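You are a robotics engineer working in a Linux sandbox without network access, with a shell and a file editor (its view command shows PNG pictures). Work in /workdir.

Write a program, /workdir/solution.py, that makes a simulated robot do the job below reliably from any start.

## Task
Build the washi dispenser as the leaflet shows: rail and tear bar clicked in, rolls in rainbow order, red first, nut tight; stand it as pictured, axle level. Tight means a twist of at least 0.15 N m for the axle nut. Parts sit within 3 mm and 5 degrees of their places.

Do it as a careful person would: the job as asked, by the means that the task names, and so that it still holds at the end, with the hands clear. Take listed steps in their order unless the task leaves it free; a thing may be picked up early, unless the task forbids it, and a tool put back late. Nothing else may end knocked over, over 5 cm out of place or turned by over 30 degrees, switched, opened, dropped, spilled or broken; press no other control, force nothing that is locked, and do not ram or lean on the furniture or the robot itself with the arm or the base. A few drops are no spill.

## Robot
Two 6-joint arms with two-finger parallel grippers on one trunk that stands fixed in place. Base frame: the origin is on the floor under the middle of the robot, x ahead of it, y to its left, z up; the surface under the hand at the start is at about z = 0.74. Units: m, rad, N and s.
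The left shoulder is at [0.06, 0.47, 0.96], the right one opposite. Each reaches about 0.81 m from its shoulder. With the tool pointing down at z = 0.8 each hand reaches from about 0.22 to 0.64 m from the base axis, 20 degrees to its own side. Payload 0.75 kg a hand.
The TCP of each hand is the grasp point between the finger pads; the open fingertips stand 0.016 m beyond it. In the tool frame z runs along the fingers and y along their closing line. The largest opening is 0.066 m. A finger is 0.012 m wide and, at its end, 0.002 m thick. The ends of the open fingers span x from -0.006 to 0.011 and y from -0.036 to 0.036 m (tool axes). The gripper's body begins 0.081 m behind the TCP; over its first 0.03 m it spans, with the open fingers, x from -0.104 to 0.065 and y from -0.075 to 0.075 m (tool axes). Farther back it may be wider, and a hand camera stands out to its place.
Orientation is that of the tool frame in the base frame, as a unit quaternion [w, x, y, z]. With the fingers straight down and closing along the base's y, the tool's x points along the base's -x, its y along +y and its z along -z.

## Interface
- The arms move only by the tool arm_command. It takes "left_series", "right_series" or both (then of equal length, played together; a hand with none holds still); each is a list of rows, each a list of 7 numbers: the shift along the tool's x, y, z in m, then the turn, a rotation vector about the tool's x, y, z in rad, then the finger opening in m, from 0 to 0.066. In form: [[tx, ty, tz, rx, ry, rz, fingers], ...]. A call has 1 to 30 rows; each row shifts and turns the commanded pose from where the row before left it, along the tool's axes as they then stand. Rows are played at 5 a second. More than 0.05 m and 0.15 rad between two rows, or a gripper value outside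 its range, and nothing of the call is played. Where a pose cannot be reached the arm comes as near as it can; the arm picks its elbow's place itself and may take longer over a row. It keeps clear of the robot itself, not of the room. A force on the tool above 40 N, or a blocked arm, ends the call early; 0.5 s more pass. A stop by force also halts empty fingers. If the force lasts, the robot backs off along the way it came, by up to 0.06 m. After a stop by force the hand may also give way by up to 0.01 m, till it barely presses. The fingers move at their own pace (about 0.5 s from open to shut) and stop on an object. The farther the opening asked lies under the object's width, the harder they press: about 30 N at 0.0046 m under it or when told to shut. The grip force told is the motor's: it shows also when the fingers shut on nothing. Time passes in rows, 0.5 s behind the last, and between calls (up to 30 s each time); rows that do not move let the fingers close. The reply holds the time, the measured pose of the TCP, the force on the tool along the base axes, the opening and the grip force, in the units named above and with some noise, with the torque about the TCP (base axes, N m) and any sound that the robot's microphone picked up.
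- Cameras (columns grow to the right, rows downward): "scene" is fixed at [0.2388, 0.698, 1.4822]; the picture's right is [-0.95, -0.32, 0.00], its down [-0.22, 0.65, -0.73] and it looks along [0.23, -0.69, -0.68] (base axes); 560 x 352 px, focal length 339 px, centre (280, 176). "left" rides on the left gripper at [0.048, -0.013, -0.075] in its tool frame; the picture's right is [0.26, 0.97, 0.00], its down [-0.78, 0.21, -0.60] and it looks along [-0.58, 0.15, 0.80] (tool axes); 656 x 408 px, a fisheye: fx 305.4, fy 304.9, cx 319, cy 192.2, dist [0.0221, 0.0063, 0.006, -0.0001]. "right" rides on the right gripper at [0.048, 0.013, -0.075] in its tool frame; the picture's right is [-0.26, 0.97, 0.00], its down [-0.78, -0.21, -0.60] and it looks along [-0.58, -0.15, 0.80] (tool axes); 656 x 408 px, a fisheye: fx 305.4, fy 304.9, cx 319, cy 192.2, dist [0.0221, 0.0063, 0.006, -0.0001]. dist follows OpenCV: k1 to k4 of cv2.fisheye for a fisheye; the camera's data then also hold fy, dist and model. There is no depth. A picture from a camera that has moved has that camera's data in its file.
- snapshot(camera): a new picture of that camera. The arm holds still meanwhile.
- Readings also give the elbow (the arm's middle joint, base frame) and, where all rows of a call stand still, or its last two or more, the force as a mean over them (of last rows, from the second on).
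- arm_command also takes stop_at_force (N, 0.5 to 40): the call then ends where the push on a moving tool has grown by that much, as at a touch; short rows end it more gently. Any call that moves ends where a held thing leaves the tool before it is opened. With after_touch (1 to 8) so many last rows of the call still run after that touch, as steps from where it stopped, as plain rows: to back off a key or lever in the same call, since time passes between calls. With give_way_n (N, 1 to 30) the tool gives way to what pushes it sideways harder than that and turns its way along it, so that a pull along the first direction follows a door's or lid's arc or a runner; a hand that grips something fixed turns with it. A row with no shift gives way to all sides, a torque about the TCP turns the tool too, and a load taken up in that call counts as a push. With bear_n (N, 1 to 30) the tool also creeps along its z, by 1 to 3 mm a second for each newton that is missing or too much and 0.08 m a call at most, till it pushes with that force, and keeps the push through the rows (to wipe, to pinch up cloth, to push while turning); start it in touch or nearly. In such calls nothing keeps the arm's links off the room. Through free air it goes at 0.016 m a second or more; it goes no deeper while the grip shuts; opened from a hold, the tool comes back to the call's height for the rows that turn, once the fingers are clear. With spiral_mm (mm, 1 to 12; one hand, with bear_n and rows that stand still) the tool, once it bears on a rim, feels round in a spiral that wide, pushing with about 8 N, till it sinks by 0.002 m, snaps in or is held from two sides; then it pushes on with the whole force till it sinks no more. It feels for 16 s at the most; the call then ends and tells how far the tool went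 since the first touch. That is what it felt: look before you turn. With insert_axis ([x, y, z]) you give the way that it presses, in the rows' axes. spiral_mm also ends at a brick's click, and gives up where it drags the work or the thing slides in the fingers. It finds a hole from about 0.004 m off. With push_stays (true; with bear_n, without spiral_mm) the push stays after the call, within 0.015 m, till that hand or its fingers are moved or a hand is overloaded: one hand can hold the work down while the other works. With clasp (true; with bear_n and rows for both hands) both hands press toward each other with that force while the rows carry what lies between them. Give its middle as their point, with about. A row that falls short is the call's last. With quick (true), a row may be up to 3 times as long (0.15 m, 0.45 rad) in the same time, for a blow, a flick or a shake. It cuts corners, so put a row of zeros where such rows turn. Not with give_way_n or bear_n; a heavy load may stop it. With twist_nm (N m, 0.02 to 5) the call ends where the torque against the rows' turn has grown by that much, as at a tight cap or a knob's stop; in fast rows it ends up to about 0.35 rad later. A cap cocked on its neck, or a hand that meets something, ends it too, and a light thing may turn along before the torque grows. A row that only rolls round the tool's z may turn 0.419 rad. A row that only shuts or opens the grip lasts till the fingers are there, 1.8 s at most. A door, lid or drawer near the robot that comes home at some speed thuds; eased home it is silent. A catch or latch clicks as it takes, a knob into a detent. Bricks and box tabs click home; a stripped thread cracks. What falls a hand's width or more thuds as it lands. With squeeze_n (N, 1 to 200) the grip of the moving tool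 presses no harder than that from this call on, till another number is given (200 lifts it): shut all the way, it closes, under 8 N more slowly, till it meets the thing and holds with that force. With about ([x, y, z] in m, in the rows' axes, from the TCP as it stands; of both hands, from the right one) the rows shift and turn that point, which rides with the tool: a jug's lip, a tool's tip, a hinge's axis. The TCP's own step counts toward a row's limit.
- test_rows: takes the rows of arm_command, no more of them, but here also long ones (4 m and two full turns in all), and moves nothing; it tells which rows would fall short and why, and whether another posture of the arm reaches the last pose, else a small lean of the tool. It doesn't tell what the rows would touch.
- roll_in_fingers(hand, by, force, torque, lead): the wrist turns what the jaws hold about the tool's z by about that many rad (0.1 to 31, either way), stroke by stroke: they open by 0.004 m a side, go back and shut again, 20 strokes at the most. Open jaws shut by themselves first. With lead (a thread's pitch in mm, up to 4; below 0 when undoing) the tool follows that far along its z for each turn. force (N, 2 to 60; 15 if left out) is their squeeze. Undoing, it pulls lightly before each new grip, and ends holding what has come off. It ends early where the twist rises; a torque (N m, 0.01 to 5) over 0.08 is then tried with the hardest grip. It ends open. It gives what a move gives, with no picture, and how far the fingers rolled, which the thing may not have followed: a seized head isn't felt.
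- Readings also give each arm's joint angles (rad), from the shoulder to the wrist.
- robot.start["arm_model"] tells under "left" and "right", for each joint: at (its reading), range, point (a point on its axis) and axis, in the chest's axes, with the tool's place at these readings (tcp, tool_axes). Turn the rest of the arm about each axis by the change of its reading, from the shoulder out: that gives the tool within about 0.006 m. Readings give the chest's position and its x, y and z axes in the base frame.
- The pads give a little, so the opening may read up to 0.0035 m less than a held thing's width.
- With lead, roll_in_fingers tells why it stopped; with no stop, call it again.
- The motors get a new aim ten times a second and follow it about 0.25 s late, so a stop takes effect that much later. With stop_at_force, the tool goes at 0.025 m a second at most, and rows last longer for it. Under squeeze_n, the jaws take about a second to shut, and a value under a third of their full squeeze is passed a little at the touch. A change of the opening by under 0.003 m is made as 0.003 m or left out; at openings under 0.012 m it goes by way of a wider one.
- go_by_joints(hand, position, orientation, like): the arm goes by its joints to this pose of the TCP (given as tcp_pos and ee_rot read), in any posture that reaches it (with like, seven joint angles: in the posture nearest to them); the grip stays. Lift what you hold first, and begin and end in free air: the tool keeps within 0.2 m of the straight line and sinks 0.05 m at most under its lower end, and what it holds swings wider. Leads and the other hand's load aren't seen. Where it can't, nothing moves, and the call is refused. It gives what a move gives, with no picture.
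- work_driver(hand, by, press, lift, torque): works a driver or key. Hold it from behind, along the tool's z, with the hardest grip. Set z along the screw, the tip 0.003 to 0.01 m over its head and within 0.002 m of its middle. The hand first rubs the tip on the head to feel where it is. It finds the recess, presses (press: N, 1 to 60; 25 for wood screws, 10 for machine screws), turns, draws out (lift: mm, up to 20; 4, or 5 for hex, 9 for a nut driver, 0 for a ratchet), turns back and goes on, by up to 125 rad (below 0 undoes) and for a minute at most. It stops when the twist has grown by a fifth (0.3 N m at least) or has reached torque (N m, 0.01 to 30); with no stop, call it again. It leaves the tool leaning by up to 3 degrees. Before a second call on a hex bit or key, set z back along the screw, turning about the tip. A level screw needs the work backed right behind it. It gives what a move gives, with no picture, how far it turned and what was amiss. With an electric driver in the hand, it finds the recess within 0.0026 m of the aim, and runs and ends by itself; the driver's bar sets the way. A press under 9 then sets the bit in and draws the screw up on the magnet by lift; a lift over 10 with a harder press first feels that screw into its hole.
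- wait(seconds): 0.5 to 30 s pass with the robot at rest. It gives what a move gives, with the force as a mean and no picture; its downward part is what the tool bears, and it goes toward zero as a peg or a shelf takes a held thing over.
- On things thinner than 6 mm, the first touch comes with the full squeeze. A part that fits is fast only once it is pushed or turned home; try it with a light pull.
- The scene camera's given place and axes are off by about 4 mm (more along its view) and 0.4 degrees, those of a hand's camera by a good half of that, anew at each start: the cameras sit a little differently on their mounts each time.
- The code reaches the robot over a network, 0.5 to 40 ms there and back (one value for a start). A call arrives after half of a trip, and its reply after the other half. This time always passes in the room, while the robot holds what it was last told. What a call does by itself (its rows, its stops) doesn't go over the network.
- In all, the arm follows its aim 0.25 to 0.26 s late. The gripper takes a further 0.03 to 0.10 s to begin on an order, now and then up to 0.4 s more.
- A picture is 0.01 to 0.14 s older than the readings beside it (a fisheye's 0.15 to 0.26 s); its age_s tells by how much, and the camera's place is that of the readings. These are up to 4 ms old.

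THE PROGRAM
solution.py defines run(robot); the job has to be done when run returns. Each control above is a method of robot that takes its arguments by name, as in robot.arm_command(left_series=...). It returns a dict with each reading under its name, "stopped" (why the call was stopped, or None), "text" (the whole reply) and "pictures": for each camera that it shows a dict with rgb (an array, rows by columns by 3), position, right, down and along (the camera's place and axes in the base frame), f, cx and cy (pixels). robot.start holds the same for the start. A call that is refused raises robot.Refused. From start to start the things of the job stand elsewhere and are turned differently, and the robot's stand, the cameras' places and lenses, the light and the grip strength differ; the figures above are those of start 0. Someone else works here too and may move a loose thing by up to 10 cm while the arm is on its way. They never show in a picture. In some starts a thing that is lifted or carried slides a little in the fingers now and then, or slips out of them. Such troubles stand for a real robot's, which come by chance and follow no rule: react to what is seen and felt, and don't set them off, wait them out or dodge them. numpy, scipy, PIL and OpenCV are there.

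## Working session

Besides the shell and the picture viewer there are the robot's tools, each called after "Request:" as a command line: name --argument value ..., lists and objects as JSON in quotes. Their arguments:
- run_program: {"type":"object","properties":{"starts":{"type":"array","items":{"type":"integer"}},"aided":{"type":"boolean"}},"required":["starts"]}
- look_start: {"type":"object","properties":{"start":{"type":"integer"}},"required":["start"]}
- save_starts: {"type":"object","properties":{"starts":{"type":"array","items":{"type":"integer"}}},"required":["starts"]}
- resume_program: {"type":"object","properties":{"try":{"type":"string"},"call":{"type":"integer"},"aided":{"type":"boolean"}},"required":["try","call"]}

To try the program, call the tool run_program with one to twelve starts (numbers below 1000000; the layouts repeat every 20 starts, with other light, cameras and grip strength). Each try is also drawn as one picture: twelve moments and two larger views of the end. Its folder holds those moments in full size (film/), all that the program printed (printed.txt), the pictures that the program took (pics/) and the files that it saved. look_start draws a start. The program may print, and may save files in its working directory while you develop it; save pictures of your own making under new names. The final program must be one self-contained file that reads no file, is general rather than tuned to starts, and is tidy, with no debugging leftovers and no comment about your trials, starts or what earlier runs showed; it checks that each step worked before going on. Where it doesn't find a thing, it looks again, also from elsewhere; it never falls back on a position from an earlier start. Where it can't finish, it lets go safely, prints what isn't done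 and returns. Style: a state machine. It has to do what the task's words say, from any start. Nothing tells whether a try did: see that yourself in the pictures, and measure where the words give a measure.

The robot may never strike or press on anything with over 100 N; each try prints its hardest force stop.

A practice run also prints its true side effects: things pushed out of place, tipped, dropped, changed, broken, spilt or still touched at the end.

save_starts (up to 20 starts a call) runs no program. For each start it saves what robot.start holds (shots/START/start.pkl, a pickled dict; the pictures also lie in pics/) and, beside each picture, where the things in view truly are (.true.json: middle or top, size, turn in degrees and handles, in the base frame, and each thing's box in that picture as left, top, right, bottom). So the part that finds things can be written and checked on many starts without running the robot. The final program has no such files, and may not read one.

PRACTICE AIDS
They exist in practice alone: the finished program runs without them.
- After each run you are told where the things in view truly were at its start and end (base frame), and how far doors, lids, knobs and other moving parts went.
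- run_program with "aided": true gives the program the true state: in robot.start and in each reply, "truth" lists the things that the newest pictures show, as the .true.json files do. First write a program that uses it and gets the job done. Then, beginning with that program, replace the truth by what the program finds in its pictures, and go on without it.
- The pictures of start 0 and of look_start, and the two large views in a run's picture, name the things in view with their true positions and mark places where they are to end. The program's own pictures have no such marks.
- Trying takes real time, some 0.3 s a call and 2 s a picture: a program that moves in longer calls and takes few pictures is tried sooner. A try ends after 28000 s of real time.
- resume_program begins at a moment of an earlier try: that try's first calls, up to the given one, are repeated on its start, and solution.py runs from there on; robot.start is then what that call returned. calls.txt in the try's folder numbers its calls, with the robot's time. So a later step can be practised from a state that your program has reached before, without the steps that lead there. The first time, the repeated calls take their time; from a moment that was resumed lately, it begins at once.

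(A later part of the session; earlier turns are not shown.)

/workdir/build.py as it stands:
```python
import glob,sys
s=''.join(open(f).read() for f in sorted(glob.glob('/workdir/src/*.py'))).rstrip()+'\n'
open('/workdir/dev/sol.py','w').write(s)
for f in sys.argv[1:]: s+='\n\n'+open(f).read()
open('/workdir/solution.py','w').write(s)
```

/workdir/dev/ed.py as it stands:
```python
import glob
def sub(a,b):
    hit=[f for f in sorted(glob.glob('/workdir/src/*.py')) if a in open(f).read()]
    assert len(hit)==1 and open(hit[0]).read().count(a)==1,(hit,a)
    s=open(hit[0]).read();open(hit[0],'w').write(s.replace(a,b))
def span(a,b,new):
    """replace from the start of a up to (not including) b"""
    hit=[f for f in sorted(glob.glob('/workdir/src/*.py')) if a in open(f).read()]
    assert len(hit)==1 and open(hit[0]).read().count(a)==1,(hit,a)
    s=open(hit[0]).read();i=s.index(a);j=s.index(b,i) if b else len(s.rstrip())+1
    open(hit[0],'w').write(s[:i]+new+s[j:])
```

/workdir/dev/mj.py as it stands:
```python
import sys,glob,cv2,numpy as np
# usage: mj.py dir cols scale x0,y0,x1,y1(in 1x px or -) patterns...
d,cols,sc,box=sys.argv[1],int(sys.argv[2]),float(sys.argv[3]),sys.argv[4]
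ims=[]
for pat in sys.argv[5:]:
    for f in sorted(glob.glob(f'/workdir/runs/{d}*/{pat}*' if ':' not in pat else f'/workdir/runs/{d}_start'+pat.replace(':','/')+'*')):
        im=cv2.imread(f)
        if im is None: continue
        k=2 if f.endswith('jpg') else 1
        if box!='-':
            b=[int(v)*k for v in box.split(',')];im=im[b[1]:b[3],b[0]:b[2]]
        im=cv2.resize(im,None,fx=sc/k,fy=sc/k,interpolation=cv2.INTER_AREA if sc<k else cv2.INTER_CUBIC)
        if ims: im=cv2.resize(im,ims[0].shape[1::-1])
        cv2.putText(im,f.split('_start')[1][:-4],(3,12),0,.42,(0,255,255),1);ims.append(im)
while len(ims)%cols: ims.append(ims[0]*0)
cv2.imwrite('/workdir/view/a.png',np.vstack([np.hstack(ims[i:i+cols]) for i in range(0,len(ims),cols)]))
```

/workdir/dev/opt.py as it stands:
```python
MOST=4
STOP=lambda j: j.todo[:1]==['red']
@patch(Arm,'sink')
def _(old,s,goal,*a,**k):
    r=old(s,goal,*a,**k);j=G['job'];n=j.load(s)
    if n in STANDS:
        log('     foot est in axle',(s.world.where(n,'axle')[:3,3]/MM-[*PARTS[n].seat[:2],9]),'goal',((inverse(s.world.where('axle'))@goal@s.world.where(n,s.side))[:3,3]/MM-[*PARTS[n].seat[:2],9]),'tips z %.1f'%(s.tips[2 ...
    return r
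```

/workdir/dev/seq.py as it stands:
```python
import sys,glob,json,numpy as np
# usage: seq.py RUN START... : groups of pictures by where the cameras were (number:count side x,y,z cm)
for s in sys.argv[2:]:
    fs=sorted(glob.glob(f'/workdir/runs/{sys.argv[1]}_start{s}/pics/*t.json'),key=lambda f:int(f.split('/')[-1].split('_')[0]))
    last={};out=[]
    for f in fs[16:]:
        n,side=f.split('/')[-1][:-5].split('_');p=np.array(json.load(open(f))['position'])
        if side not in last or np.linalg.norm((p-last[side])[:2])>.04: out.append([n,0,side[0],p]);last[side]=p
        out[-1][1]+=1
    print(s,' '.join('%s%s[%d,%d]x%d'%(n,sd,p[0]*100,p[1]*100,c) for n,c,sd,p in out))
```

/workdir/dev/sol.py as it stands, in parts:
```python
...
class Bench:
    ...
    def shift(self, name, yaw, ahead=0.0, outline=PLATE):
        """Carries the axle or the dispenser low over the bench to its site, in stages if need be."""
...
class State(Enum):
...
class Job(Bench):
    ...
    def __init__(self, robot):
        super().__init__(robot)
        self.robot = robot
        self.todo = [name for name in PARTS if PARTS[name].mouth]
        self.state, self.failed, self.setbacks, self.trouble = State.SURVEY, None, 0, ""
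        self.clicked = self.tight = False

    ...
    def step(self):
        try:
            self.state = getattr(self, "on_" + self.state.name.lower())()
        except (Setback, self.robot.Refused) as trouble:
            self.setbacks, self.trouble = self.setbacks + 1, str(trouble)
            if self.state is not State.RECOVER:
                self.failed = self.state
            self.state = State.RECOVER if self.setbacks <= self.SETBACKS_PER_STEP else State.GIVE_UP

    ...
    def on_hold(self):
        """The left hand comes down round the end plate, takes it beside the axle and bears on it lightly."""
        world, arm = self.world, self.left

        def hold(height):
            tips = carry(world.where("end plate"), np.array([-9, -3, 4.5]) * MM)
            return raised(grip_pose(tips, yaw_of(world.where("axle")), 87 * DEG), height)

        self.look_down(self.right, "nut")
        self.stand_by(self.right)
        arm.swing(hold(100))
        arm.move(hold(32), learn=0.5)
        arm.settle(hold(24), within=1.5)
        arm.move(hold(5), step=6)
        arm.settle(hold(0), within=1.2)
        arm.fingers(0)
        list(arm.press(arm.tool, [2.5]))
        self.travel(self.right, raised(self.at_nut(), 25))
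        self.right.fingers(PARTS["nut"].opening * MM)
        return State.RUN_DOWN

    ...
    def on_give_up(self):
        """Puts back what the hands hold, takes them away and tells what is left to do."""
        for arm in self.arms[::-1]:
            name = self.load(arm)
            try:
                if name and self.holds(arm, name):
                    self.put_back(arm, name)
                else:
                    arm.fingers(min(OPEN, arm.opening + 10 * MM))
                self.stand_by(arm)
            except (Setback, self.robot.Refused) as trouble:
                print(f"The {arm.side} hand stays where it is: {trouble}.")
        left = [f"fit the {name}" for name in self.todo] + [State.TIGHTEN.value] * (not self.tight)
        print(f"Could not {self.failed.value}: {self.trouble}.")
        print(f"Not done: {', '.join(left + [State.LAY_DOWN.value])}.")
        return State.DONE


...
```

```bash
cd /workdir/dev; python3 - <<'E'
from ed import *
sub('''            self.setbacks, self.trouble = self.setbacks + 1, str(trouble)
''','''            print(f"Setback: {trouble}.")
            self.setbacks += 1
''')
sub('''        self.state, self.failed, self.setbacks, self.trouble = State.SURVEY, None, 0, ""
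''','''        self.state, self.failed, self.setbacks = State.SURVEY, None, 0
''')
sub('''print(f"Could not {self.failed.value}: {self.trouble}.")''','''print(f"Could not {self.failed.value}.")''')
sub('''        world, arm = self.world, self.left
        self.shift("dispenser", self.FACING, 0.38''','''        world, arm = self.world, self.left
        print("Setback: a fit was heard to pop out.")
        self.shift("dispenser", self.FACING, 0.38''')
E
cd ..; echo "MOST=6" > dev/opt.py; grep -n "\.trouble" -r src dev/*.py | grep -v sol.py; python3 build.py; python3 -m pyflakes solution.py 2>/dev/null; cd dev; timeout 300 python3 dry.py 7 2>&1 | tail -2 | cut -c1-200; timeout 200 python3 fuzz.py 6 60 2>&1 | tail -3 | cut -c1-200; cd ..; md5sum solution.py; wc -l solution.py
```

```text
dev/dry.py:51:        if J.state is State.RECOVER: print('  setback',J.failed,J.trouble);break
7 [ 0.33 -0.03] 296 2249 11s ax0 fo0 te8 re8 or4 ye8 gr8 bl8 pu4 en0 nu0 di16 j5 -1.18 TIGHTEN low 0.05 HOLD j3 0.77 LAY_DOWN j6 0.3 RUN_DOWN j4 2.14 LAY_DOWN -dq -0.27 FETCH:end gap 0.01 TIGHTEN body
[('gave up', 7)]
1d8f3ef92fefddec100f495c20fcf2b4  solution.py
1729 solution.py
```

```bash
cd /workdir; sed -i 's/,J.trouble)/)/' dev/dry.py; grep -n "gave up" -B8 -A3 dev/fuzz.py | cut -c1-200
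```

```text
43-for i in range(int(args[0]),10**6):
44-    if time.time()-t0>float(args[1]): break
45-    R.seed(i);s=G['s']=R.choice([0,7]);P.update({k:R.choice([0,0,v,4*v]) for k,v in dict(ref=.004,drop=.02,stop=.008,see=.08,tray=.24).items()},blind=R.choice([None]*12+list(MODELS)));P['from']=R.r
46-    r=G['r']=Fz(pickle.load(open(f'/workdir/shots/{s}/start.pkl','rb')));r.sh=dict(left=False,right=False);J=G['J']=r.job=FJ(r);J.T=start_truth(s);out=[];sol.print=out.append;os.environ['CL']=R.cho
47-    J.todo=[n for n in J.todo if n not in RAINBOW[:5]];P['from']=R.choice([0,R.randrange(200),R.randrange(120,200)])
48-    try:
49-        k=0
50-        while J.state is not State.DONE: J.step();k+=1;assert k<400,'loop'
51:        seen['ok' if 'built' in out[0] else 'gave up']+=1
52-    except Exception as e:
53-        key=repr(e)[:60]+' @ '+' < '.join(f.name for f in traceback.extract_tb(e.__traceback__)[::-1][:9])
54-        if key not in seen: print(i,J.state.name,J.failed,key,flush=True)
```

```bash
cd /workdir/dev; sed -i "s/'built' in out\[0\]/any('built' in o for o in out)/" fuzz.py; timeout 300 python3 fuzz.py 5 120 2>&1 | tail -3 | cut -c1-200; cd ..; md5sum solution.py
```

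```text
[('ok', 10), ('gave up', 7)]
1d8f3ef92fefddec100f495c20fcf2b4  solution.py
```

Request:
run_program --starts '[124,125,126,127,128,129,130,131,132,133,134,135]'

```text
start 124: the program ran to its end; ended at 1131 s after 731 calls; force stops 0; side effects: none; picture: runs/053_start124/film.png
truly, at the start (base frame, m): dispenser axle middle [0.531, -0.043, 0.8], turned 6.0 degrees; red striped washi roll middle [0.542, 0.205, 0.753], turned 90.0 degrees; orange striped washi roll middle [0.384, 0.223, 0.753], turned 16.0 degrees; yellow striped washi roll middle [0.542, 0.127, 0.753], turned 90.0 degrees; green striped washi roll middle [0.462, 0.264, 0.753], turned 85.0 degrees; blue striped washi roll middle [0.583, 0.268, 0.753], turned -70.0 degrees; purple striped washi roll middle [0.393, 0.138, 0.753], turned -157.0 degrees; end plate middle [0.434, -0.274, 0.762], turned -83.0 degrees; tear bar middle [0.564, -0.342, 0.8], turned -83.0 degrees; foot rail middle [0.551, -0.244, 0.8], turned -83.0 degrees; axle nut middle [0.614, -0.398, 0.751], turned -40.0 degrees; tape tray middle [0.492, 0.205, 0.745], turned -90.0 degrees
truly, at the end (base frame, m): dispenser axle middle [0.415, -0.017, 0.768], turned -90.0 degrees; red striped washi roll middle [0.458, -0.034, 0.77], turned 90.0 degrees; orange striped washi roll middle [0.443, -0.034, 0.77], turned -90.0 degrees; yellow striped washi roll middle [0.428, -0.033, 0.77], turned 90.0 degrees; green striped washi roll middle [0.413, -0.033, 0.77], turned 90.0 degrees; blue striped washi roll middle [0.398, -0.033, 0.77], turned -90.0 degrees; purple striped washi roll middle [0.383, -0.033, 0.77], turned 89.0 degrees; end plate middle [0.37, -0.017, 0.768], turned -90.0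 degrees; tear bar middle [0.419, 0.019, 0.775], turned -90.0 degrees; foot rail middle [0.419, 0.005, 0.752], turned -90.0 degrees; axle nut middle [0.36, -0.033, 0.771], turned 88.0 degrees; tape tray middle [0.492, 0.205, 0.745], turned -90.0 degrees; dispenser parts tray middle [0.487, -0.302, 0.755], turned -83.0 degrees
Setback: a fit was heard to pop out.
The dispenser is built and stands with its axle level.

start 125: the program ran to its end; ended at 1061 s after 665 calls; force stops 0; side effects: none; picture: runs/053_start125/film.png
truly, at the start (base frame, m): dispenser axle middle [0.535, -0.079, 0.8], turned 83.0 degrees; red striped washi roll middle [0.582, 0.119, 0.753], turned 9.0 degrees; orange striped washi roll middle [0.495, 0.154, 0.753], turned -92.0 degrees; yellow striped washi roll middle [0.489, 0.069, 0.753], turned 132.0 degrees; green striped washi roll middle [0.418, 0.116, 0.753], turned -179.0 degrees; blue striped washi roll middle [0.565, 0.222, 0.753], turned 69.0 degrees; purple striped washi roll middle [0.358, 0.108, 0.753], turned 101.0 degrees; end plate middle [0.448, -0.258, 0.762], turned -99.0 degrees; tear bar middle [0.553, -0.361, 0.8], turned -99.0 degrees; foot rail middle [0.569, -0.263, 0.8], turned -99.0 degrees; axle nut middle [0.519, -0.32, 0.751], turned 7.0 degrees; tape tray middle [0.468, 0.149, 0.745], turned -86.0 degrees; dispenser parts tray middle [0.492, -0.302, 0.755], turned -99.0 degrees
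truly, at the end (base frame, m): dispenser axle middle [0.42, -0.058, 0.768], turned -90.0 degrees; red striped washi roll middle [0.464, -0.074, 0.77], turned -90.0 degrees; orange striped washi roll middle [0.449, -0.074, 0.77], turned -90.0 degrees; yellow striped washi roll middle [0.434, -0.074, 0.771], turned 90.0 degrees; green striped washi roll middle [0.418, -0.074, 0.771], turned 90.0 degrees; blue striped washi roll middle [0.403, -0.074, 0.771], turned -89.0 degrees; purple striped washi roll middle [0.388, -0.074, 0.771], turned 89.0 degrees; end plate middle [0.375, -0.058, 0.768], turned -90.0 degrees; tear bar middle [0.424, -0.022, 0.774], turned -90.0 degrees; foot rail middle [0.424, -0.036, 0.752], turned -91.0 degrees; axle nut middle [0.365, -0.074, 0.772], turned -90.0 degrees; tape tray middle [0.468, 0.149, 0.745], turned -86.0 degrees; dispenser parts tray middle [0.491, -0.301, 0.755], turned -99.0 degrees
The dispenser is built and stands with its axle level.

start 126: the program ran to its end; ended at 1044 s after 676 calls; force stops 0; side effects: none; picture: runs/053_start126/film.png
truly, at the start (base frame, m): dispenser axle middle [0.404, 0.048, 0.8], turned 22.0 degrees; red striped washi roll middle [0.45, 0.263, 0.753], turned 85.0 degrees; orange striped washi roll middle [0.366, 0.284, 0.753], turned -108.0 degrees; yellow striped washi roll middle [0.48, 0.194, 0.753], turned -24.0 degrees; green striped washi roll middle [0.357, 0.348, 0.753], turned 85.0 degrees; blue striped washi roll middle [0.513, 0.351, 0.753], turned 100.0 degrees; purple striped washi roll middle [0.289, 0.195, 0.753], turned -139.0 degrees; end plate middle [0.325, -0.273, 0.762], turned -91.0 degrees; tear bar middle [0.443, -0.362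, 0.8], turned -91.0 degrees; foot rail middle [0.445, -0.261, 0.8], turned -91.0 degrees; axle nut middle [0.305, -0.196, 0.751], turned -148.0 degrees; tape tray middle [0.4, 0.267, 0.745], turned -95.0 degrees; dispenser parts tray middle [0.374, -0.31, 0.755], turned -91.0 degrees
truly, at the end (base frame, m): dispenser axle middle [0.348, -0.01, 0.768], turned -89.0 degrees; red striped washi roll middle [0.392, -0.026, 0.77], turned 90.0 degrees; orange striped washi roll middle [0.377, -0.026, 0.77], turned -90.0 degrees; yellow striped washi roll middle [0.362, -0.026, 0.77], turned -89.0 degrees; green striped washi roll middle [0.346, -0.026, 0.771], turned 90.0 degrees; blue striped washi roll middle [0.331, -0.027, 0.771], turned -78.0 degrees; purple striped washi roll middle [0.316, -0.027, 0.771], turned 102.0 degrees; end plate middle [0.303, -0.011, 0.768], turned -89.0 degrees; tear bar middle [0.352, 0.026, 0.774], turned -89.0 degrees; foot rail middle [0.352, 0.012, 0.752], turned -90.0 degrees; axle nut middle [0.294, -0.027, 0.772], turned 90.0 degrees; dispenser parts tray middle [0.373, -0.31, 0.755], turned -91.0 degrees; tape tray middle [0.4, 0.267, 0.745], turned -95.0 degrees
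Setback: the right hand was stopped: stopped in row 11 (right hand): the held thing left the tool; the commanded pose is now the measured one.
The dispenser is built and stands with its axle level.

start 127: the program ran to its end; ended at 1013 s after 643 calls; force stops 0; side effects: none; picture: runs/053_start127/film.png
truly, at the start (base frame, m): dispenser axle middle [0.305, -0.04, 0.8], turned 105.0 degrees; red striped washi roll middle [0.468, 0.339, 0.753], turned -117.0 degrees; orange striped washi roll middle [0.316, 0.303, 0.753], turned -147.0 degrees; yellow striped washi roll middle [0.498, 0.246, 0.753], turned -91.0 degrees; green striped washi roll middle [0.276, 0.402, 0.753], turned 8.0 degrees; blue striped washi roll middle [0.445, 0.419, 0.753], turned 106.0 degrees; purple striped washi roll middle [0.395, 0.246, 0.753], turned 7.0 degrees; end plate middle [0.338, -0.243, 0.762], turned -90.0 degrees; tear bar middle [0.458, -0.327, 0.8], turned -90.0 degrees; foot rail middle [0.458, -0.229, 0.8], turned -90.0 degrees; axle nut middle [0.406, -0.193, 0.751], turned 150.0 degrees; dispenser parts tray middle [0.388, -0.279, 0.755], turned -90.0 degrees; tape tray middle [0.397, 0.32, 0.745], turned -84.0 degrees; dispenser leaflet middle [0.679, 0.04, 0.873], turned -91.0 degrees
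truly, at the end (base frame, m): dispenser axle middle [0.345, -0.009, 0.768], turned -87.0 degrees; red striped washi roll middle [0.389, -0.023, 0.77], turned -90.0 degrees; orange striped washi roll middle [0.374, -0.024, 0.771], turned 94.0 degrees; yellow striped washi roll middle [0.359, -0.025, 0.771], turned -87.0 degrees; green striped washi roll middle [0.344, -0.026, 0.771], turned -87.0 degrees; blue striped washi roll middle [0.329, -0.026, 0.771], turned 93.0 degrees; purple striped washi roll middle [0.314, -0.027, 0.771], turned -87.0 degrees; end plate middle [0.3, -0.011, 0.768], turned -87.0 degrees; tear bar middle [0.348, 0.027, 0.774], turned -87.0 degrees; foot rail middle [0.348, 0.013, 0.752], turned -87.0 degrees; axle nut middle [0.291, -0.028, 0.772], turned 92.0 degrees; dispenser parts tray middle [0.388, -0.278, 0.755], turned -90.0 degrees; tape tray middle [0.396, 0.32, 0.745], turned -84.0 degrees
The dispenser is built and stands with its axle level.

start 128: the program ran to its end; ended at 1162 s after 733 calls; force stops 0; side effects: none; picture: runs/053_start128/film.png
truly, at the start (base frame, m): dispenser axle middle [0.411, 0.012, 0.8], turned 88.0 degrees; red striped washi roll middle [0.527, 0.273, 0.753], turned 31.0 degrees; orange striped washi roll middle [0.333, 0.299, 0.753], turned -123.0 degrees; yellow striped washi roll middle [0.513, 0.192, 0.753], turned 74.0 degrees; green striped washi roll middle [0.423, 0.357, 0.753], turned 3.0 degrees; blue striped washi roll middle [0.495, 0.357, 0.753], turned 129.0 degrees; purple striped washi roll middle [0.389, 0.174, 0.753], turned 97.0 degrees; end plate middle [0.392, -0.232, 0.762], turned -96.0 degrees; tear bar middle [0.504, -0.328, 0.8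], turned -96.0 degrees; foot rail middle [0.513, -0.23, 0.8], turned -96.0 degrees; axle nut middle [0.461, -0.17, 0.751], turned 65.0 degrees; dispenser parts tray middle [0.439, -0.272, 0.755], turned -96.0 degrees; tape tray middle [0.429, 0.258, 0.745], turned -83.0 degrees; dispenser leaflet middle [0.709, 0.03, 0.873], turned -89.0 degrees
truly, at the end (base frame, m): dispenser axle middle [0.368, -0.013, 0.769], turned -89.0 degrees; red striped washi roll middle [0.412, -0.029, 0.771], turned -89.0 degrees; orange striped washi roll middle [0.397, -0.029, 0.771], turned -90.0 degrees; yellow striped washi roll middle [0.382, -0.029, 0.771], turned 91.0 degrees; green striped washi roll middle [0.367, -0.029, 0.771], turned -89.0 degrees; blue striped washi roll middle [0.351, -0.03, 0.771], turned 91.0 degrees; purple striped washi roll middle [0.336, -0.03, 0.771], turned 91.0 degrees; end plate middle [0.323, -0.014, 0.768], turned -89.0 degrees; tear bar middle [0.372, 0.023, 0.774], turned -89.0 degrees; foot rail middle [0.372, 0.008, 0.752], turned -89.0 degrees; axle nut middle [0.313, -0.03, 0.772], turned -89.0 degrees; tape tray middle [0.429, 0.258, 0.745], turned -83.0 degrees; dispenser parts tray middle [0.438, -0.272, 0.755], turned -96.0 degrees
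Setback: the right hand was stopped: stopped in row 19 (right hand): the held thing left the tool; the commanded pose is now the measured one.
The dispenser is built and stands with its axle level.

start 129: the program ran to its end; ended at 1055 s after 652 calls; force stops 0; side effects: none; picture: runs/053_start129/film.png
truly, at the start (base frame, m): dispenser axle middle [0.35, -0.016, 0.8], turned -74.0 degrees; red striped washi roll middle [0.274, 0.258, 0.753], turned 98.0 degrees; orange striped washi roll middle [0.297, 0.327, 0.753], turned -164.0 degrees; yellow striped washi roll middle [0.516, 0.387, 0.753], turned 67.0 degrees; green striped washi roll middle [0.379, 0.349, 0.753], turned -156.0 degrees; blue striped washi roll middle [0.436, 0.429, 0.753], turned 35.0 degrees; purple striped washi roll middle [0.37, 0.246, 0.753], turned -8.0 degrees; end plate middle [0.352, -0.193, 0.762], turned -97.0 degrees; tear bar middle [0.461, -0.291, 0.8], turned -97.0 degrees; foot rail middle [0.472, -0.193, 0.8], turned -97.0 degrees; axle nut middle [0.511, -0.214, 0.751], turned -116.0 degrees; tape tray middle [0.396, 0.331, 0.745], turned -97.0 degrees; dispenser parts tray middle [0.397, -0.234, 0.755], turned -97.0 degrees; dispenser leaflet middle [0.695, 0.085, 0.873], turned -98.0 degrees
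truly, at the end (base frame, m): dispenser axle middle [0.348, -0.007, 0.769], turned -89.0 degrees; red striped washi roll middle [0.392, -0.023, 0.771], turned 91.0 degrees; orange striped washi roll middle [0.377, -0.023, 0.771], turned 91.0 degrees; yellow striped washi roll middle [0.362, -0.023, 0.771], turned 91.0 degrees; green striped washi roll middle [0.347, -0.024, 0.771], turned 91.0 degrees; blue striped washi roll middle [0.332, -0.023, 0.771], turned 91.0 degrees; purple striped washi roll middle [0.316, -0.024, 0.771], turned -89.0 degrees; end plate middle [0.303, -0.008, 0.768], turned -89.0 degrees; tear bar middle [0.352, 0.029, 0.774], turned -89.0 degrees; foot rail middle [0.352, 0.014, 0.752], turned -89.0 degrees; axle nut middle [0.293, -0.024, 0.772], turned 91.0 degrees; dispenser parts tray middle [0.397, -0.234, 0.755], turned -97.0 degrees; tape tray middle [0.396, 0.331, 0.745], turned -97.0 degrees
The dispenser is built and stands with its axle level.

start 130: the program ran to its end; ended at 986 s after 615 calls; force stops 0; side effects: none; picture: runs/053_start130/film.png
truly, at the start (base frame, m): dispenser axle middle [0.414, -0.024, 0.8], turned -27.0 degrees; red striped washi roll middle [0.407, 0.298, 0.753], turned 164.0 degrees; orange striped washi roll middle [0.378, 0.384, 0.753], turned -82.0 degrees; yellow striped washi roll middle [0.509, 0.297, 0.753], turned 165.0 degrees; green striped washi roll middle [0.301, 0.397, 0.753], turned 107.0 degrees; blue striped washi roll middle [0.445, 0.383, 0.753], turned 90.0 degrees; purple striped washi roll middle [0.344, 0.206, 0.753], turned 10.0 degrees; end plate middle [0.356, -0.223, 0.762], turned -91.0 degrees; tear bar middle [0.474, -0.309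, 0.8], turned -91.0 degrees; foot rail middle [0.476, -0.211, 0.8], turned -91.0 degrees; axle nut middle [0.294, -0.211, 0.751], turned 91.0 degrees; tape tray middle [0.395, 0.305, 0.745], turned -90.0 degrees; dispenser parts tray middle [0.405, -0.259, 0.755], turned -91.0 degrees; dispenser leaflet middle [0.698, 0.035, 0.873], turned -91.0 degrees
truly, at the end (base frame, m): dispenser axle middle [0.349, -0.01, 0.768], turned -89.0 degrees; red striped washi roll middle [0.393, -0.025, 0.771], turned 91.0 degrees; orange striped washi roll middle [0.378, -0.026, 0.771], turned -89.0 degrees; yellow striped washi roll middle [0.363, -0.026, 0.771], turned 91.0 degrees; green striped washi roll middle [0.348, -0.026, 0.771], turned 91.0 degrees; blue striped washi roll middle [0.333, -0.026, 0.771], turned 90.0 degrees; purple striped washi roll middle [0.318, -0.027, 0.771], turned 86.0 degrees; end plate middle [0.304, -0.011, 0.768], turned -89.0 degrees; tear bar middle [0.353, 0.026, 0.774], turned -89.0 degrees; foot rail middle [0.353, 0.012, 0.752], turned -89.0 degrees; axle nut middle [0.295, -0.027, 0.772], turned -89.0 degrees; dispenser parts tray middle [0.405, -0.259, 0.755], turned -91.0 degrees; tape tray middle [0.395, 0.305, 0.745], turned -90.0 degrees
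The dispenser is built and stands with its axle level.

start 131: the program ran to its end; ended at 1133 s after 693 calls; force stops 0; side effects: none; picture: runs/053_start131/film.png
truly, at the start (base frame, m): dispenser axle middle [0.547, -0.035, 0.8], turned -37.0 degrees; red striped washi roll middle [0.374, 0.234, 0.753], turned 29.0 degrees; orange striped washi roll middle [0.472, 0.331, 0.753], turned -10.0 degrees; yellow striped washi roll middle [0.589, 0.408, 0.753], turned 80.0 degrees; green striped washi roll middle [0.4, 0.352, 0.753], turned -50.0 degrees; blue striped washi roll middle [0.498, 0.436, 0.753], turned 22.0 degrees; purple striped washi roll middle [0.47, 0.237, 0.753], turned -156.0 degrees; end plate middle [0.444, -0.244, 0.762], turned -95.0 degrees; tear bar middle [0.557, -0.338, 0.8], turned -95.0 degrees; foot rail middle [0.565, -0.24, 0.8], turned -95.0 degrees; axle nut middle [0.517, -0.281, 0.751], turned 145.0 degrees; dispenser parts tray middle [0.491, -0.284, 0.755], turned -95.0 degrees; tape tray middle [0.483, 0.335, 0.745], turned -91.0 degrees
truly, at the end (base frame, m): dispenser axle middle [0.422, -0.017, 0.769], turned -90.0 degrees; red striped washi roll middle [0.466, -0.033, 0.771], turned 90.0 degrees; orange striped washi roll middle [0.451, -0.033, 0.771], turned -91.0 degrees; yellow striped washi roll middle [0.436, -0.033, 0.771], turned 106.0 degrees; green striped washi roll middle [0.421, -0.033, 0.771], turned -91.0 degrees; blue striped washi roll middle [0.406, -0.033, 0.771], turned 90.0 degrees; purple striped washi roll middle [0.391, -0.033, 0.771], turned -87.0 degrees; end plate middle [0.377, -0.017, 0.768], turned -90.0 degrees; tear bar middle [0.427, 0.019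, 0.774], turned -90.0 degrees; foot rail middle [0.427, 0.004, 0.752], turned -90.0 degrees; axle nut middle [0.367, -0.033, 0.772], turned 90.0 degrees; dispenser parts tray middle [0.49, -0.282, 0.755], turned -95.0 degrees; tape tray middle [0.483, 0.338, 0.745], turned -92.0 degrees
Setback: the red is not in the fingers.
Setback: the right hand was stopped: stopped in row 7 (right hand): the held thing left the tool; the commanded pose is now the measured one.
The dispenser is built and stands with its axle level.

start 132: the program ran to its end; ended at 1010 s after 637 calls; force stops 0; side effects: none; picture: runs/053_start132/film.png
truly, at the start (base frame, m): dispenser axle middle [0.347, -0.034, 0.8], turned -53.0 degrees; red striped washi roll middle [0.495, 0.255, 0.753], turned 90.0 degrees; orange striped washi roll middle [0.395, 0.255, 0.753], turned 90.0 degrees; yellow striped washi roll middle [0.506, 0.162, 0.753], turned 159.0 degrees; green striped washi roll middle [0.387, 0.354, 0.753], turned -97.0 degrees; blue striped washi roll middle [0.519, 0.348, 0.753], turned 110.0 degrees; purple striped washi roll middle [0.348, 0.19, 0.753], turned -39.0 degrees; end plate middle [0.403, -0.285, 0.762], turned -95.0 degrees; tear bar middle [0.515, -0.38, 0.8], turned -95.0 degrees; foot rail middle [0.523, -0.282, 0.8], turned -95.0 degrees; axle nut middle [0.473, -0.394, 0.751], turned 28.0 degrees; tape tray middle [0.445, 0.255, 0.745], turned -90.0 degrees; dispenser parts tray middle [0.449, -0.326, 0.755], turned -95.0 degrees; dispenser leaflet middle [0.713, -0.02, 0.873], turned -90.0 degrees
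truly, at the end (base frame, m): dispenser axle middle [0.379, -0.019, 0.768], turned -90.0 degrees; red striped washi roll middle [0.422, -0.035, 0.771], turned 90.0 degrees; orange striped washi roll middle [0.407, -0.035, 0.771], turned 90.0 degrees; yellow striped washi roll middle [0.392, -0.035, 0.771], turned 90.0 degrees; green striped washi roll middle [0.377, -0.034, 0.771], turned -90.0 degrees; blue striped washi roll middle [0.362, -0.035, 0.771], turned 90.0 degrees; purple striped washi roll middle [0.347, -0.034, 0.771], turned -90.0 degrees; end plate middle [0.334, -0.018, 0.768], turned -90.0 degrees; tear bar middle [0.383, 0.017, 0.774], turned -90.0 degrees; foot rail middle [0.383, 0.003, 0.752], turned -90.0 degrees; axle nut middle [0.324, -0.034, 0.772], turned -90.0 degrees; tape tray middle [0.445, 0.255, 0.745], turned -90.0 degrees; dispenser parts tray middle [0.449, -0.325, 0.755], turned -95.0 degrees
The dispenser is built and stands with its axle level.

start 133: the program ran to its end; ended at 1056 s after 656 calls; force stops 0; side effects: none; picture: runs/053_start133/film.png
truly, at the start (base frame, m): dispenser axle middle [0.342, -0.051, 0.8], turned -35.0 degrees; red striped washi roll middle [0.529, 0.199, 0.753], turned -175.0 degrees; orange striped washi roll middle [0.315, 0.161, 0.753], turned 168.0 degrees; yellow striped washi roll middle [0.531, 0.119, 0.753], turned -53.0 degrees; green striped washi roll middle [0.34, 0.265, 0.753], turned 59.0 degrees; blue striped washi roll middle [0.434, 0.316, 0.753], turned -22.0 degrees; purple striped washi roll middle [0.394, 0.152, 0.753], turned 155.0 degrees; end plate middle [0.389, -0.232, 0.762], turned -91.0 degrees; tear bar middle [0.507, -0.32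, 0.8], turned -91.0 degrees; foot rail middle [0.51, -0.221, 0.8], turned -91.0 degrees; axle nut middle [0.498, -0.283, 0.751], turned -132.0 degrees; tape tray middle [0.433, 0.223, 0.745], turned -96.0 degrees; dispenser parts tray middle [0.438, -0.269, 0.755], turned -91.0 degrees; dispenser leaflet middle [0.729, -0.081, 0.873], turned -89.0 degrees
truly, at the end (base frame, m): dispenser axle middle [0.367, -0.017, 0.768], turned -90.0 degrees; red striped washi roll middle [0.411, -0.034, 0.77], turned 90.0 degrees; orange striped washi roll middle [0.396, -0.033, 0.77], turned 90.0 degrees; yellow striped washi roll middle [0.381, -0.033, 0.77], turned -91.0 degrees; green striped washi roll middle [0.366, -0.033, 0.771], turned 88.0 degrees; blue striped washi roll middle [0.351, -0.033, 0.771], turned -90.0 degrees; purple striped washi roll middle [0.336, -0.033, 0.771], turned 90.0 degrees; end plate middle [0.322, -0.017, 0.768], turned -90.0 degrees; tear bar middle [0.372, 0.019, 0.774], turned -90.0 degrees; foot rail middle [0.371, 0.005, 0.752], turned -91.0 degrees; axle nut middle [0.312, -0.033, 0.772], turned 90.0 degrees; tape tray middle [0.433, 0.223, 0.745], turned -96.0 degrees; dispenser parts tray middle [0.438, -0.267, 0.755], turned -91.0 degrees
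The dispenser is built and stands with its axle level.

start 134: the program ran to its end; ended at 975 s after 614 calls; force stops 0; side effects: none; picture: runs/053_start134/film.png
truly, at the start (base frame, m): dispenser axle middle [0.512, -0.033, 0.8], turned -49.0 degrees; red striped washi roll middle [0.449, 0.282, 0.753], turned 59.0 degrees; orange striped washi roll middle [0.523, 0.271, 0.753], turned 81.0 degrees; yellow striped washi roll middle [0.52, 0.19, 0.753], turned -160.0 degrees; green striped washi roll middle [0.39, 0.372, 0.753], turned 82.0 degrees; blue striped washi roll middle [0.521, 0.344, 0.753], turned 159.0 degrees; purple striped washi roll middle [0.378, 0.306, 0.753], turned 0.0 degrees; end plate middle [0.391, -0.23, 0.762], turned -97.0 degrees; tear bar middle [0.499, -0.332, 0.8], turned -97.0 degrees; foot rail middle [0.512, -0.232, 0.8], turned -97.0 degrees; axle nut middle [0.328, -0.155, 0.751], turned -155.0 degrees; tape tray middle [0.429, 0.288, 0.745], turned -98.0 degrees; dispenser parts tray middle [0.436, -0.272, 0.755], turned -97.0 degrees
truly, at the end (base frame, m): dispenser axle middle [0.363, -0.015, 0.769], turned -89.0 degrees; red striped washi roll middle [0.407, -0.03, 0.771], turned 91.0 degrees; orange striped washi roll middle [0.392, -0.031, 0.771], turned 91.0 degrees; yellow striped washi roll middle [0.377, -0.031, 0.771], turned 91.0 degrees; green striped washi roll middle [0.361, -0.031, 0.771], turned 90.0 degrees; blue striped washi roll middle [0.346, -0.031, 0.771], turned 91.0 degrees; purple striped washi roll middle [0.331, -0.032, 0.771], turned -89.0 degrees; end plate middle [0.318, -0.016, 0.768], turned -89.0 degrees; tear bar middle [0.367, 0.021, 0.774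], turned -89.0 degrees; foot rail middle [0.367, 0.007, 0.752], turned -89.0 degrees; axle nut middle [0.308, -0.032, 0.772], turned -89.0 degrees; dispenser parts tray middle [0.436, -0.273, 0.755], turned -97.0 degrees; tape tray middle [0.429, 0.288, 0.745], turned -98.0 degrees
The dispenser is built and stands with its axle level.

start 135: the program ran to its end; ended at 1041 s after 674 calls; force stops 0; side effects: none; picture: runs/053_start135/film.png
truly, at the start (base frame, m): dispenser axle middle [0.402, 0.009, 0.8], turned 21.0 degrees; red striped washi roll middle [0.522, 0.299, 0.753], turned -96.0 degrees; orange striped washi roll middle [0.409, 0.244, 0.753], turned -154.0 degrees; yellow striped washi roll middle [0.503, 0.172, 0.753], turned 113.0 degrees; green striped washi roll middle [0.31, 0.347, 0.753], turned -103.0 degrees; blue striped washi roll middle [0.441, 0.338, 0.753], turned -85.0 degrees; purple striped washi roll middle [0.325, 0.168, 0.753], turned -174.0 degrees; end plate middle [0.38, -0.242, 0.762], turned -83.0 degrees; tear bar middle [0.509, -0.312, 0.8], turned -83.0 degrees; foot rail middle [0.497, -0.214, 0.8], turned -83.0 degrees; axle nut middle [0.467, -0.227, 0.751], turned -177.0 degrees; tape tray middle [0.424, 0.257, 0.745], turned -84.0 degrees; dispenser parts tray middle [0.433, -0.272, 0.755], turned -83.0 degrees; dispenser leaflet middle [0.734, 0.023, 0.873], turned -90.0 degrees
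truly, at the end (base frame, m): dispenser axle middle [0.364, -0.018, 0.769], turned -91.0 degrees; red striped washi roll middle [0.408, -0.035, 0.771], turned -90.0 degrees; orange striped washi roll middle [0.392, -0.034, 0.771], turned 88.0 degrees; yellow striped washi roll middle [0.377, -0.034, 0.771], turned 89.0 degrees; green striped washi roll middle [0.362, -0.034, 0.771], turned 89.0 degrees; blue striped washi roll middle [0.347, -0.033, 0.771], turned -90.0 degrees; purple striped washi roll middle [0.332, -0.033, 0.771], turned 89.0 degrees; end plate middle [0.319, -0.017, 0.768], turned -91.0 degrees; tear bar middle [0.369, 0.018, 0.774], turned -91.0 degrees; foot rail middle [0.369, 0.004, 0.752], turned -90.0 degrees; axle nut middle [0.309, -0.033, 0.772], turned 89.0 degrees; tape tray middle [0.424, 0.257, 0.745], turned -84.0 degrees; dispenser parts tray middle [0.432, -0.272, 0.755], turned -83.0 degrees
The dispenser is built and stands with its axle level.
```

```bash
cd /workdir; cp solution.py old/solution_053.py; cp -r src old/src_053; python3 dev/seq.py 053 126 128 131; python3 - <<'E'
import glob,cv2,numpy as np,json,re
ims=[]
for d in sorted(glob.glob('runs/053_start*')):
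    fs=sorted(glob.glob(d+'/pics/*_right.png'),key=lambda f:int(f.split('/')[-1].split('_')[0]))
    im=cv2.imread(fs[-1])[30:240,205:435]
    im=cv2.resize(im,None,fx=1.45,fy=1.45,interpolation=cv2.INTER_CUBIC)
    cv2.putText(im,d[-3:],(4,18),0,.6,(0,0,255),2);ims.append(im)
cv2.imwrite('view/ends053.png',np.vstack([np.hstack(ims[i:i+4]) for i in range(0,12,4)]))
E
```

```text
126 035l[26,30]x1 039r[32,-11]x1 041r[24,-34]x1 044r[36,0]x3 069r[30,-5]x1 071r[35,-1]x3 092r[26,0]x2 102l[10,25]x1 106r[39,-27]x3 119r[24,-1]x16 192r[38,-34]x3 205r[24,-1]x10 247l[39,27]x3 257r[10,-27]x1 258l[27,0]x7 281l[31,29]x4 294l[27,0]x7 318l[42,21]x4 331l[27,0]x7 352l[30,35]x4 365l[28,-1]x7 388l[46,31]x4 403l[28,-1]x7 425l[23,20]x4 437l[27,-1]x7 461r[37,-10]x1 462l[10,25]x1 464r[31,-31]x3 477r[33,-6]x6 500r[37,-10]x2 503r[30,-25]x3 514r[31,-9]x25 693r[36,-7]x2 702r[42,-8]x3 716r[38,-2]x2 732r[26,-11]x2
128 035l[29,29]x1 037l[35,4]x1 040l[24,6]x1 044r[35,-10]x1 046r[25,-11]x1 048r[30,-29]x1 052l[30,18]x1 055l[29,29]x1 059r[33,-10]x1 061r[30,-30]x1 064r[36,-1]x3 104r[26,-9]x1 107r[34,-4]x3 124r[30,-1]x2 136l[12,24]x1 139r[47,-23]x3 153r[26,0]x10 195r[44,-30]x3 207r[26,0]x14 267l[46,28]x3 285r[12,-26]x1 286l[29,0]x7 311l[28,31]x4 327l[29,0]x7 351l[45,20]x4 365l[29,0]x7 389l[38,39]x4 403l[29,0]x7 427l[44,36]x4 440l[29,0]x7 460l[33,20]x4 473l[29,0]x7 497r[38,-9]x1 498l[11,24]x1 500r[37,-27]x3 512r[35,-6]x10 553r[38,-9]x2 556r[43,-19]x3 568r[33,-7]x25 755r[37,-8]x2 765r[43,-8]x3 778r[39,-2]x2 791r[27,-11]x2
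131 035l[34,34]x1 039r[37,-9]x1 041r[35,-29]x1 044r[48,-7]x3 061r[31,-2]x2 071l[15,22]x1 075r[50,-24]x3 094r[30,0]x10 137r[48,-30]x3 151r[30,0]x10 192l[31,22]x3 213l[24,28]x1 216l[42,30]x3 228r[14,-23]x1 229l[33,3]x7 251l[42,38]x4 266l[34,1]x7 294l[52,40]x4 311l[34,1]x7 332l[37,41]x4 347l[34,1]x7 372l[47,50]x4 384l[34,1]x7 409l[43,29]x4 423l[34,0]x7 447r[43,-8]x1 448l[16,22]x1 450r[42,-27]x3 462r[40,-5]x6 482r[43,-8]x2 486r[46,-27]x3 509r[37,-29]x1 511r[46,-27]x3 522r[38,-6]x24 698r[42,-8]x3 713r[48,-9]x3 733r[42,-1]x2 749r[31,-9]x2
```

View /workdir/view/ends053.png

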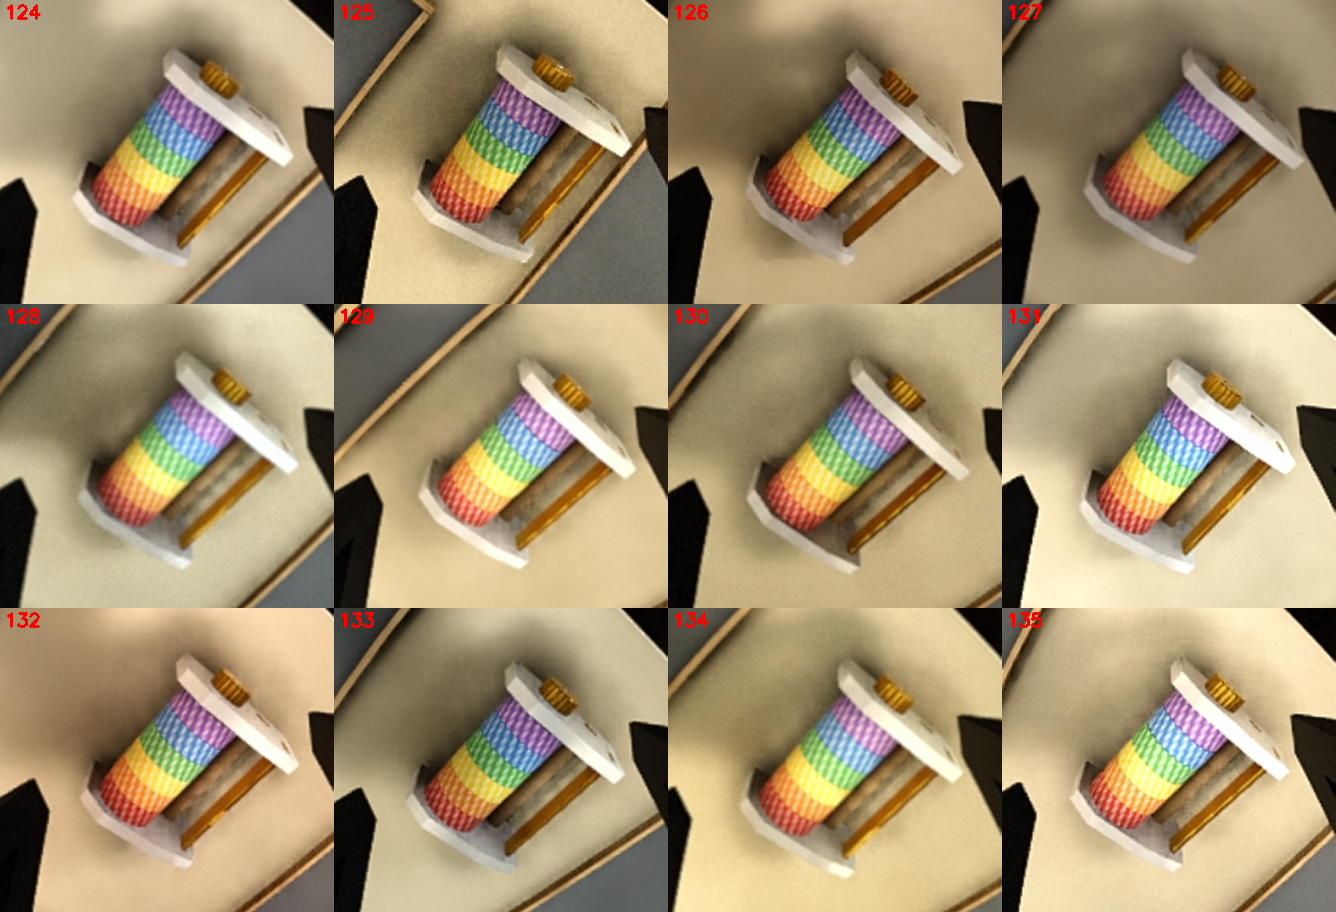

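View /workdir/runs/053_start131/film.png

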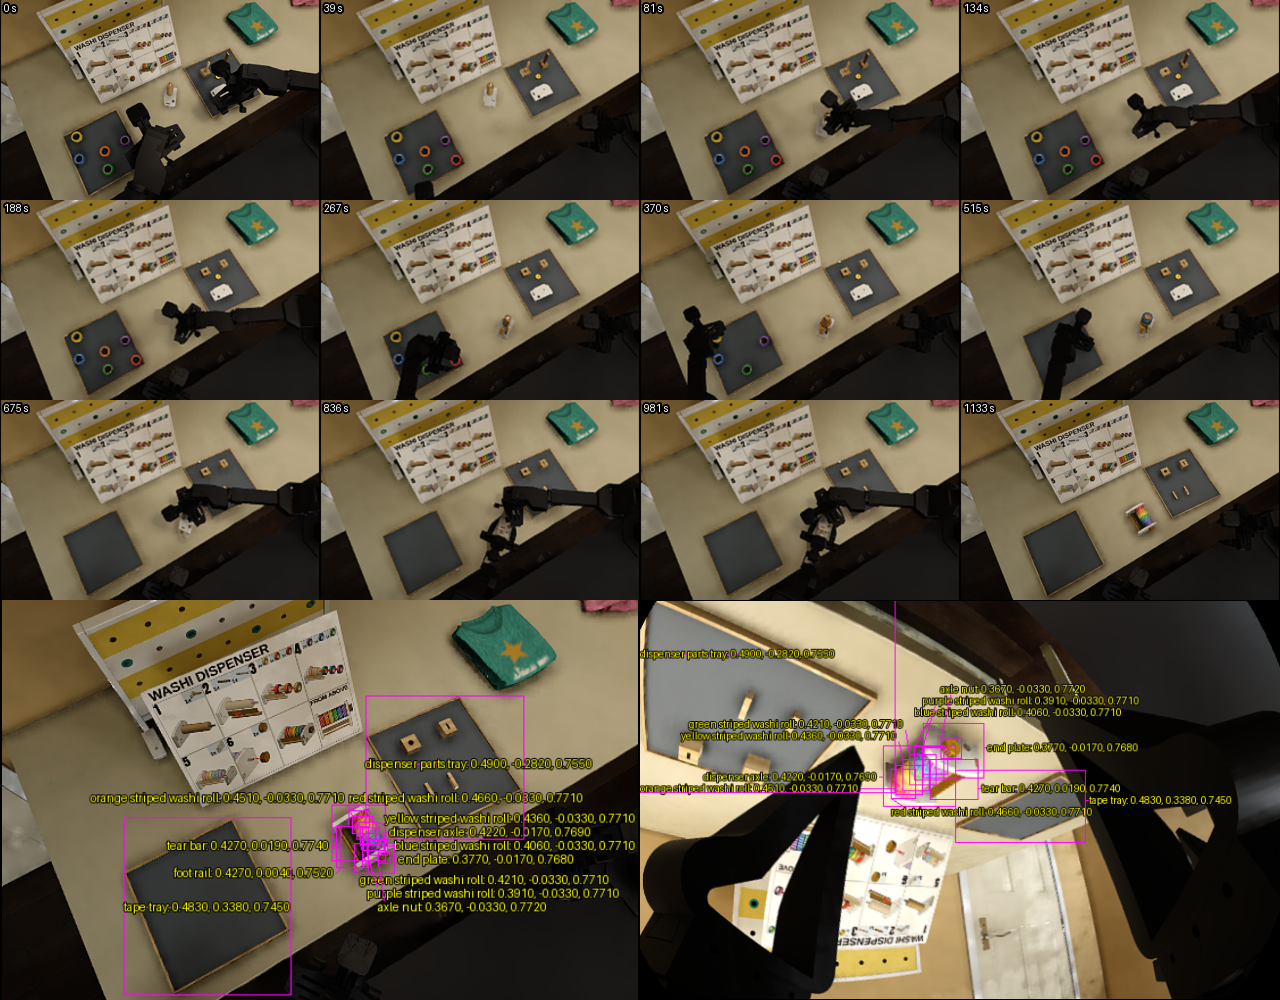

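```bash
cd /workdir; ls runs/053_start131/pics | grep png | awk -F_ '$1>=190 && $1<=217' | tr '\n' ' '; P=$(ls runs/053_start131/pics | grep "left.png" | awk -F_ '$1>=192 && $1<=213' | sed 's|^|131:pics/|' | tr '\n' ' '); python3 dev/mj.py 053 4 0.52 - $P 131:pics/509_right.png 126:pics/069_right.png 128:pics/104_right.png; md5sum solution.py runs/053_start135/solution.py; grep -n -i "start [0-9]\|trial\|debug\|truth\|open(" solution.py
```

```text
192_left.png 196_left.png 202_left.png 213_left.png 216_left.png 1d8f3ef92fefddec100f495c20fcf2b4  solution.py
1d8f3ef92fefddec100f495c20fcf2b4  runs/053_start135/solution.py
```

View /workdir/view/a.png

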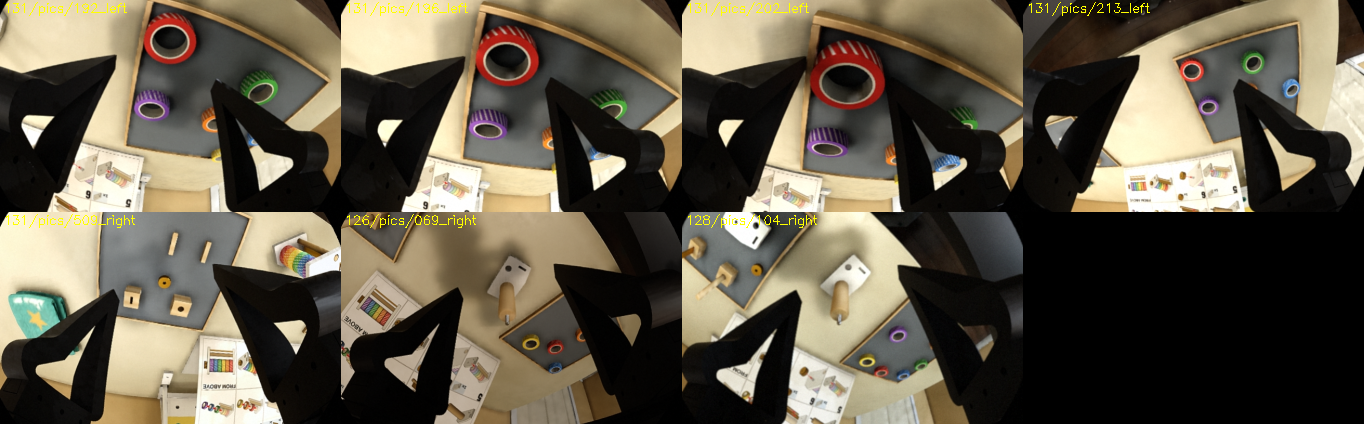

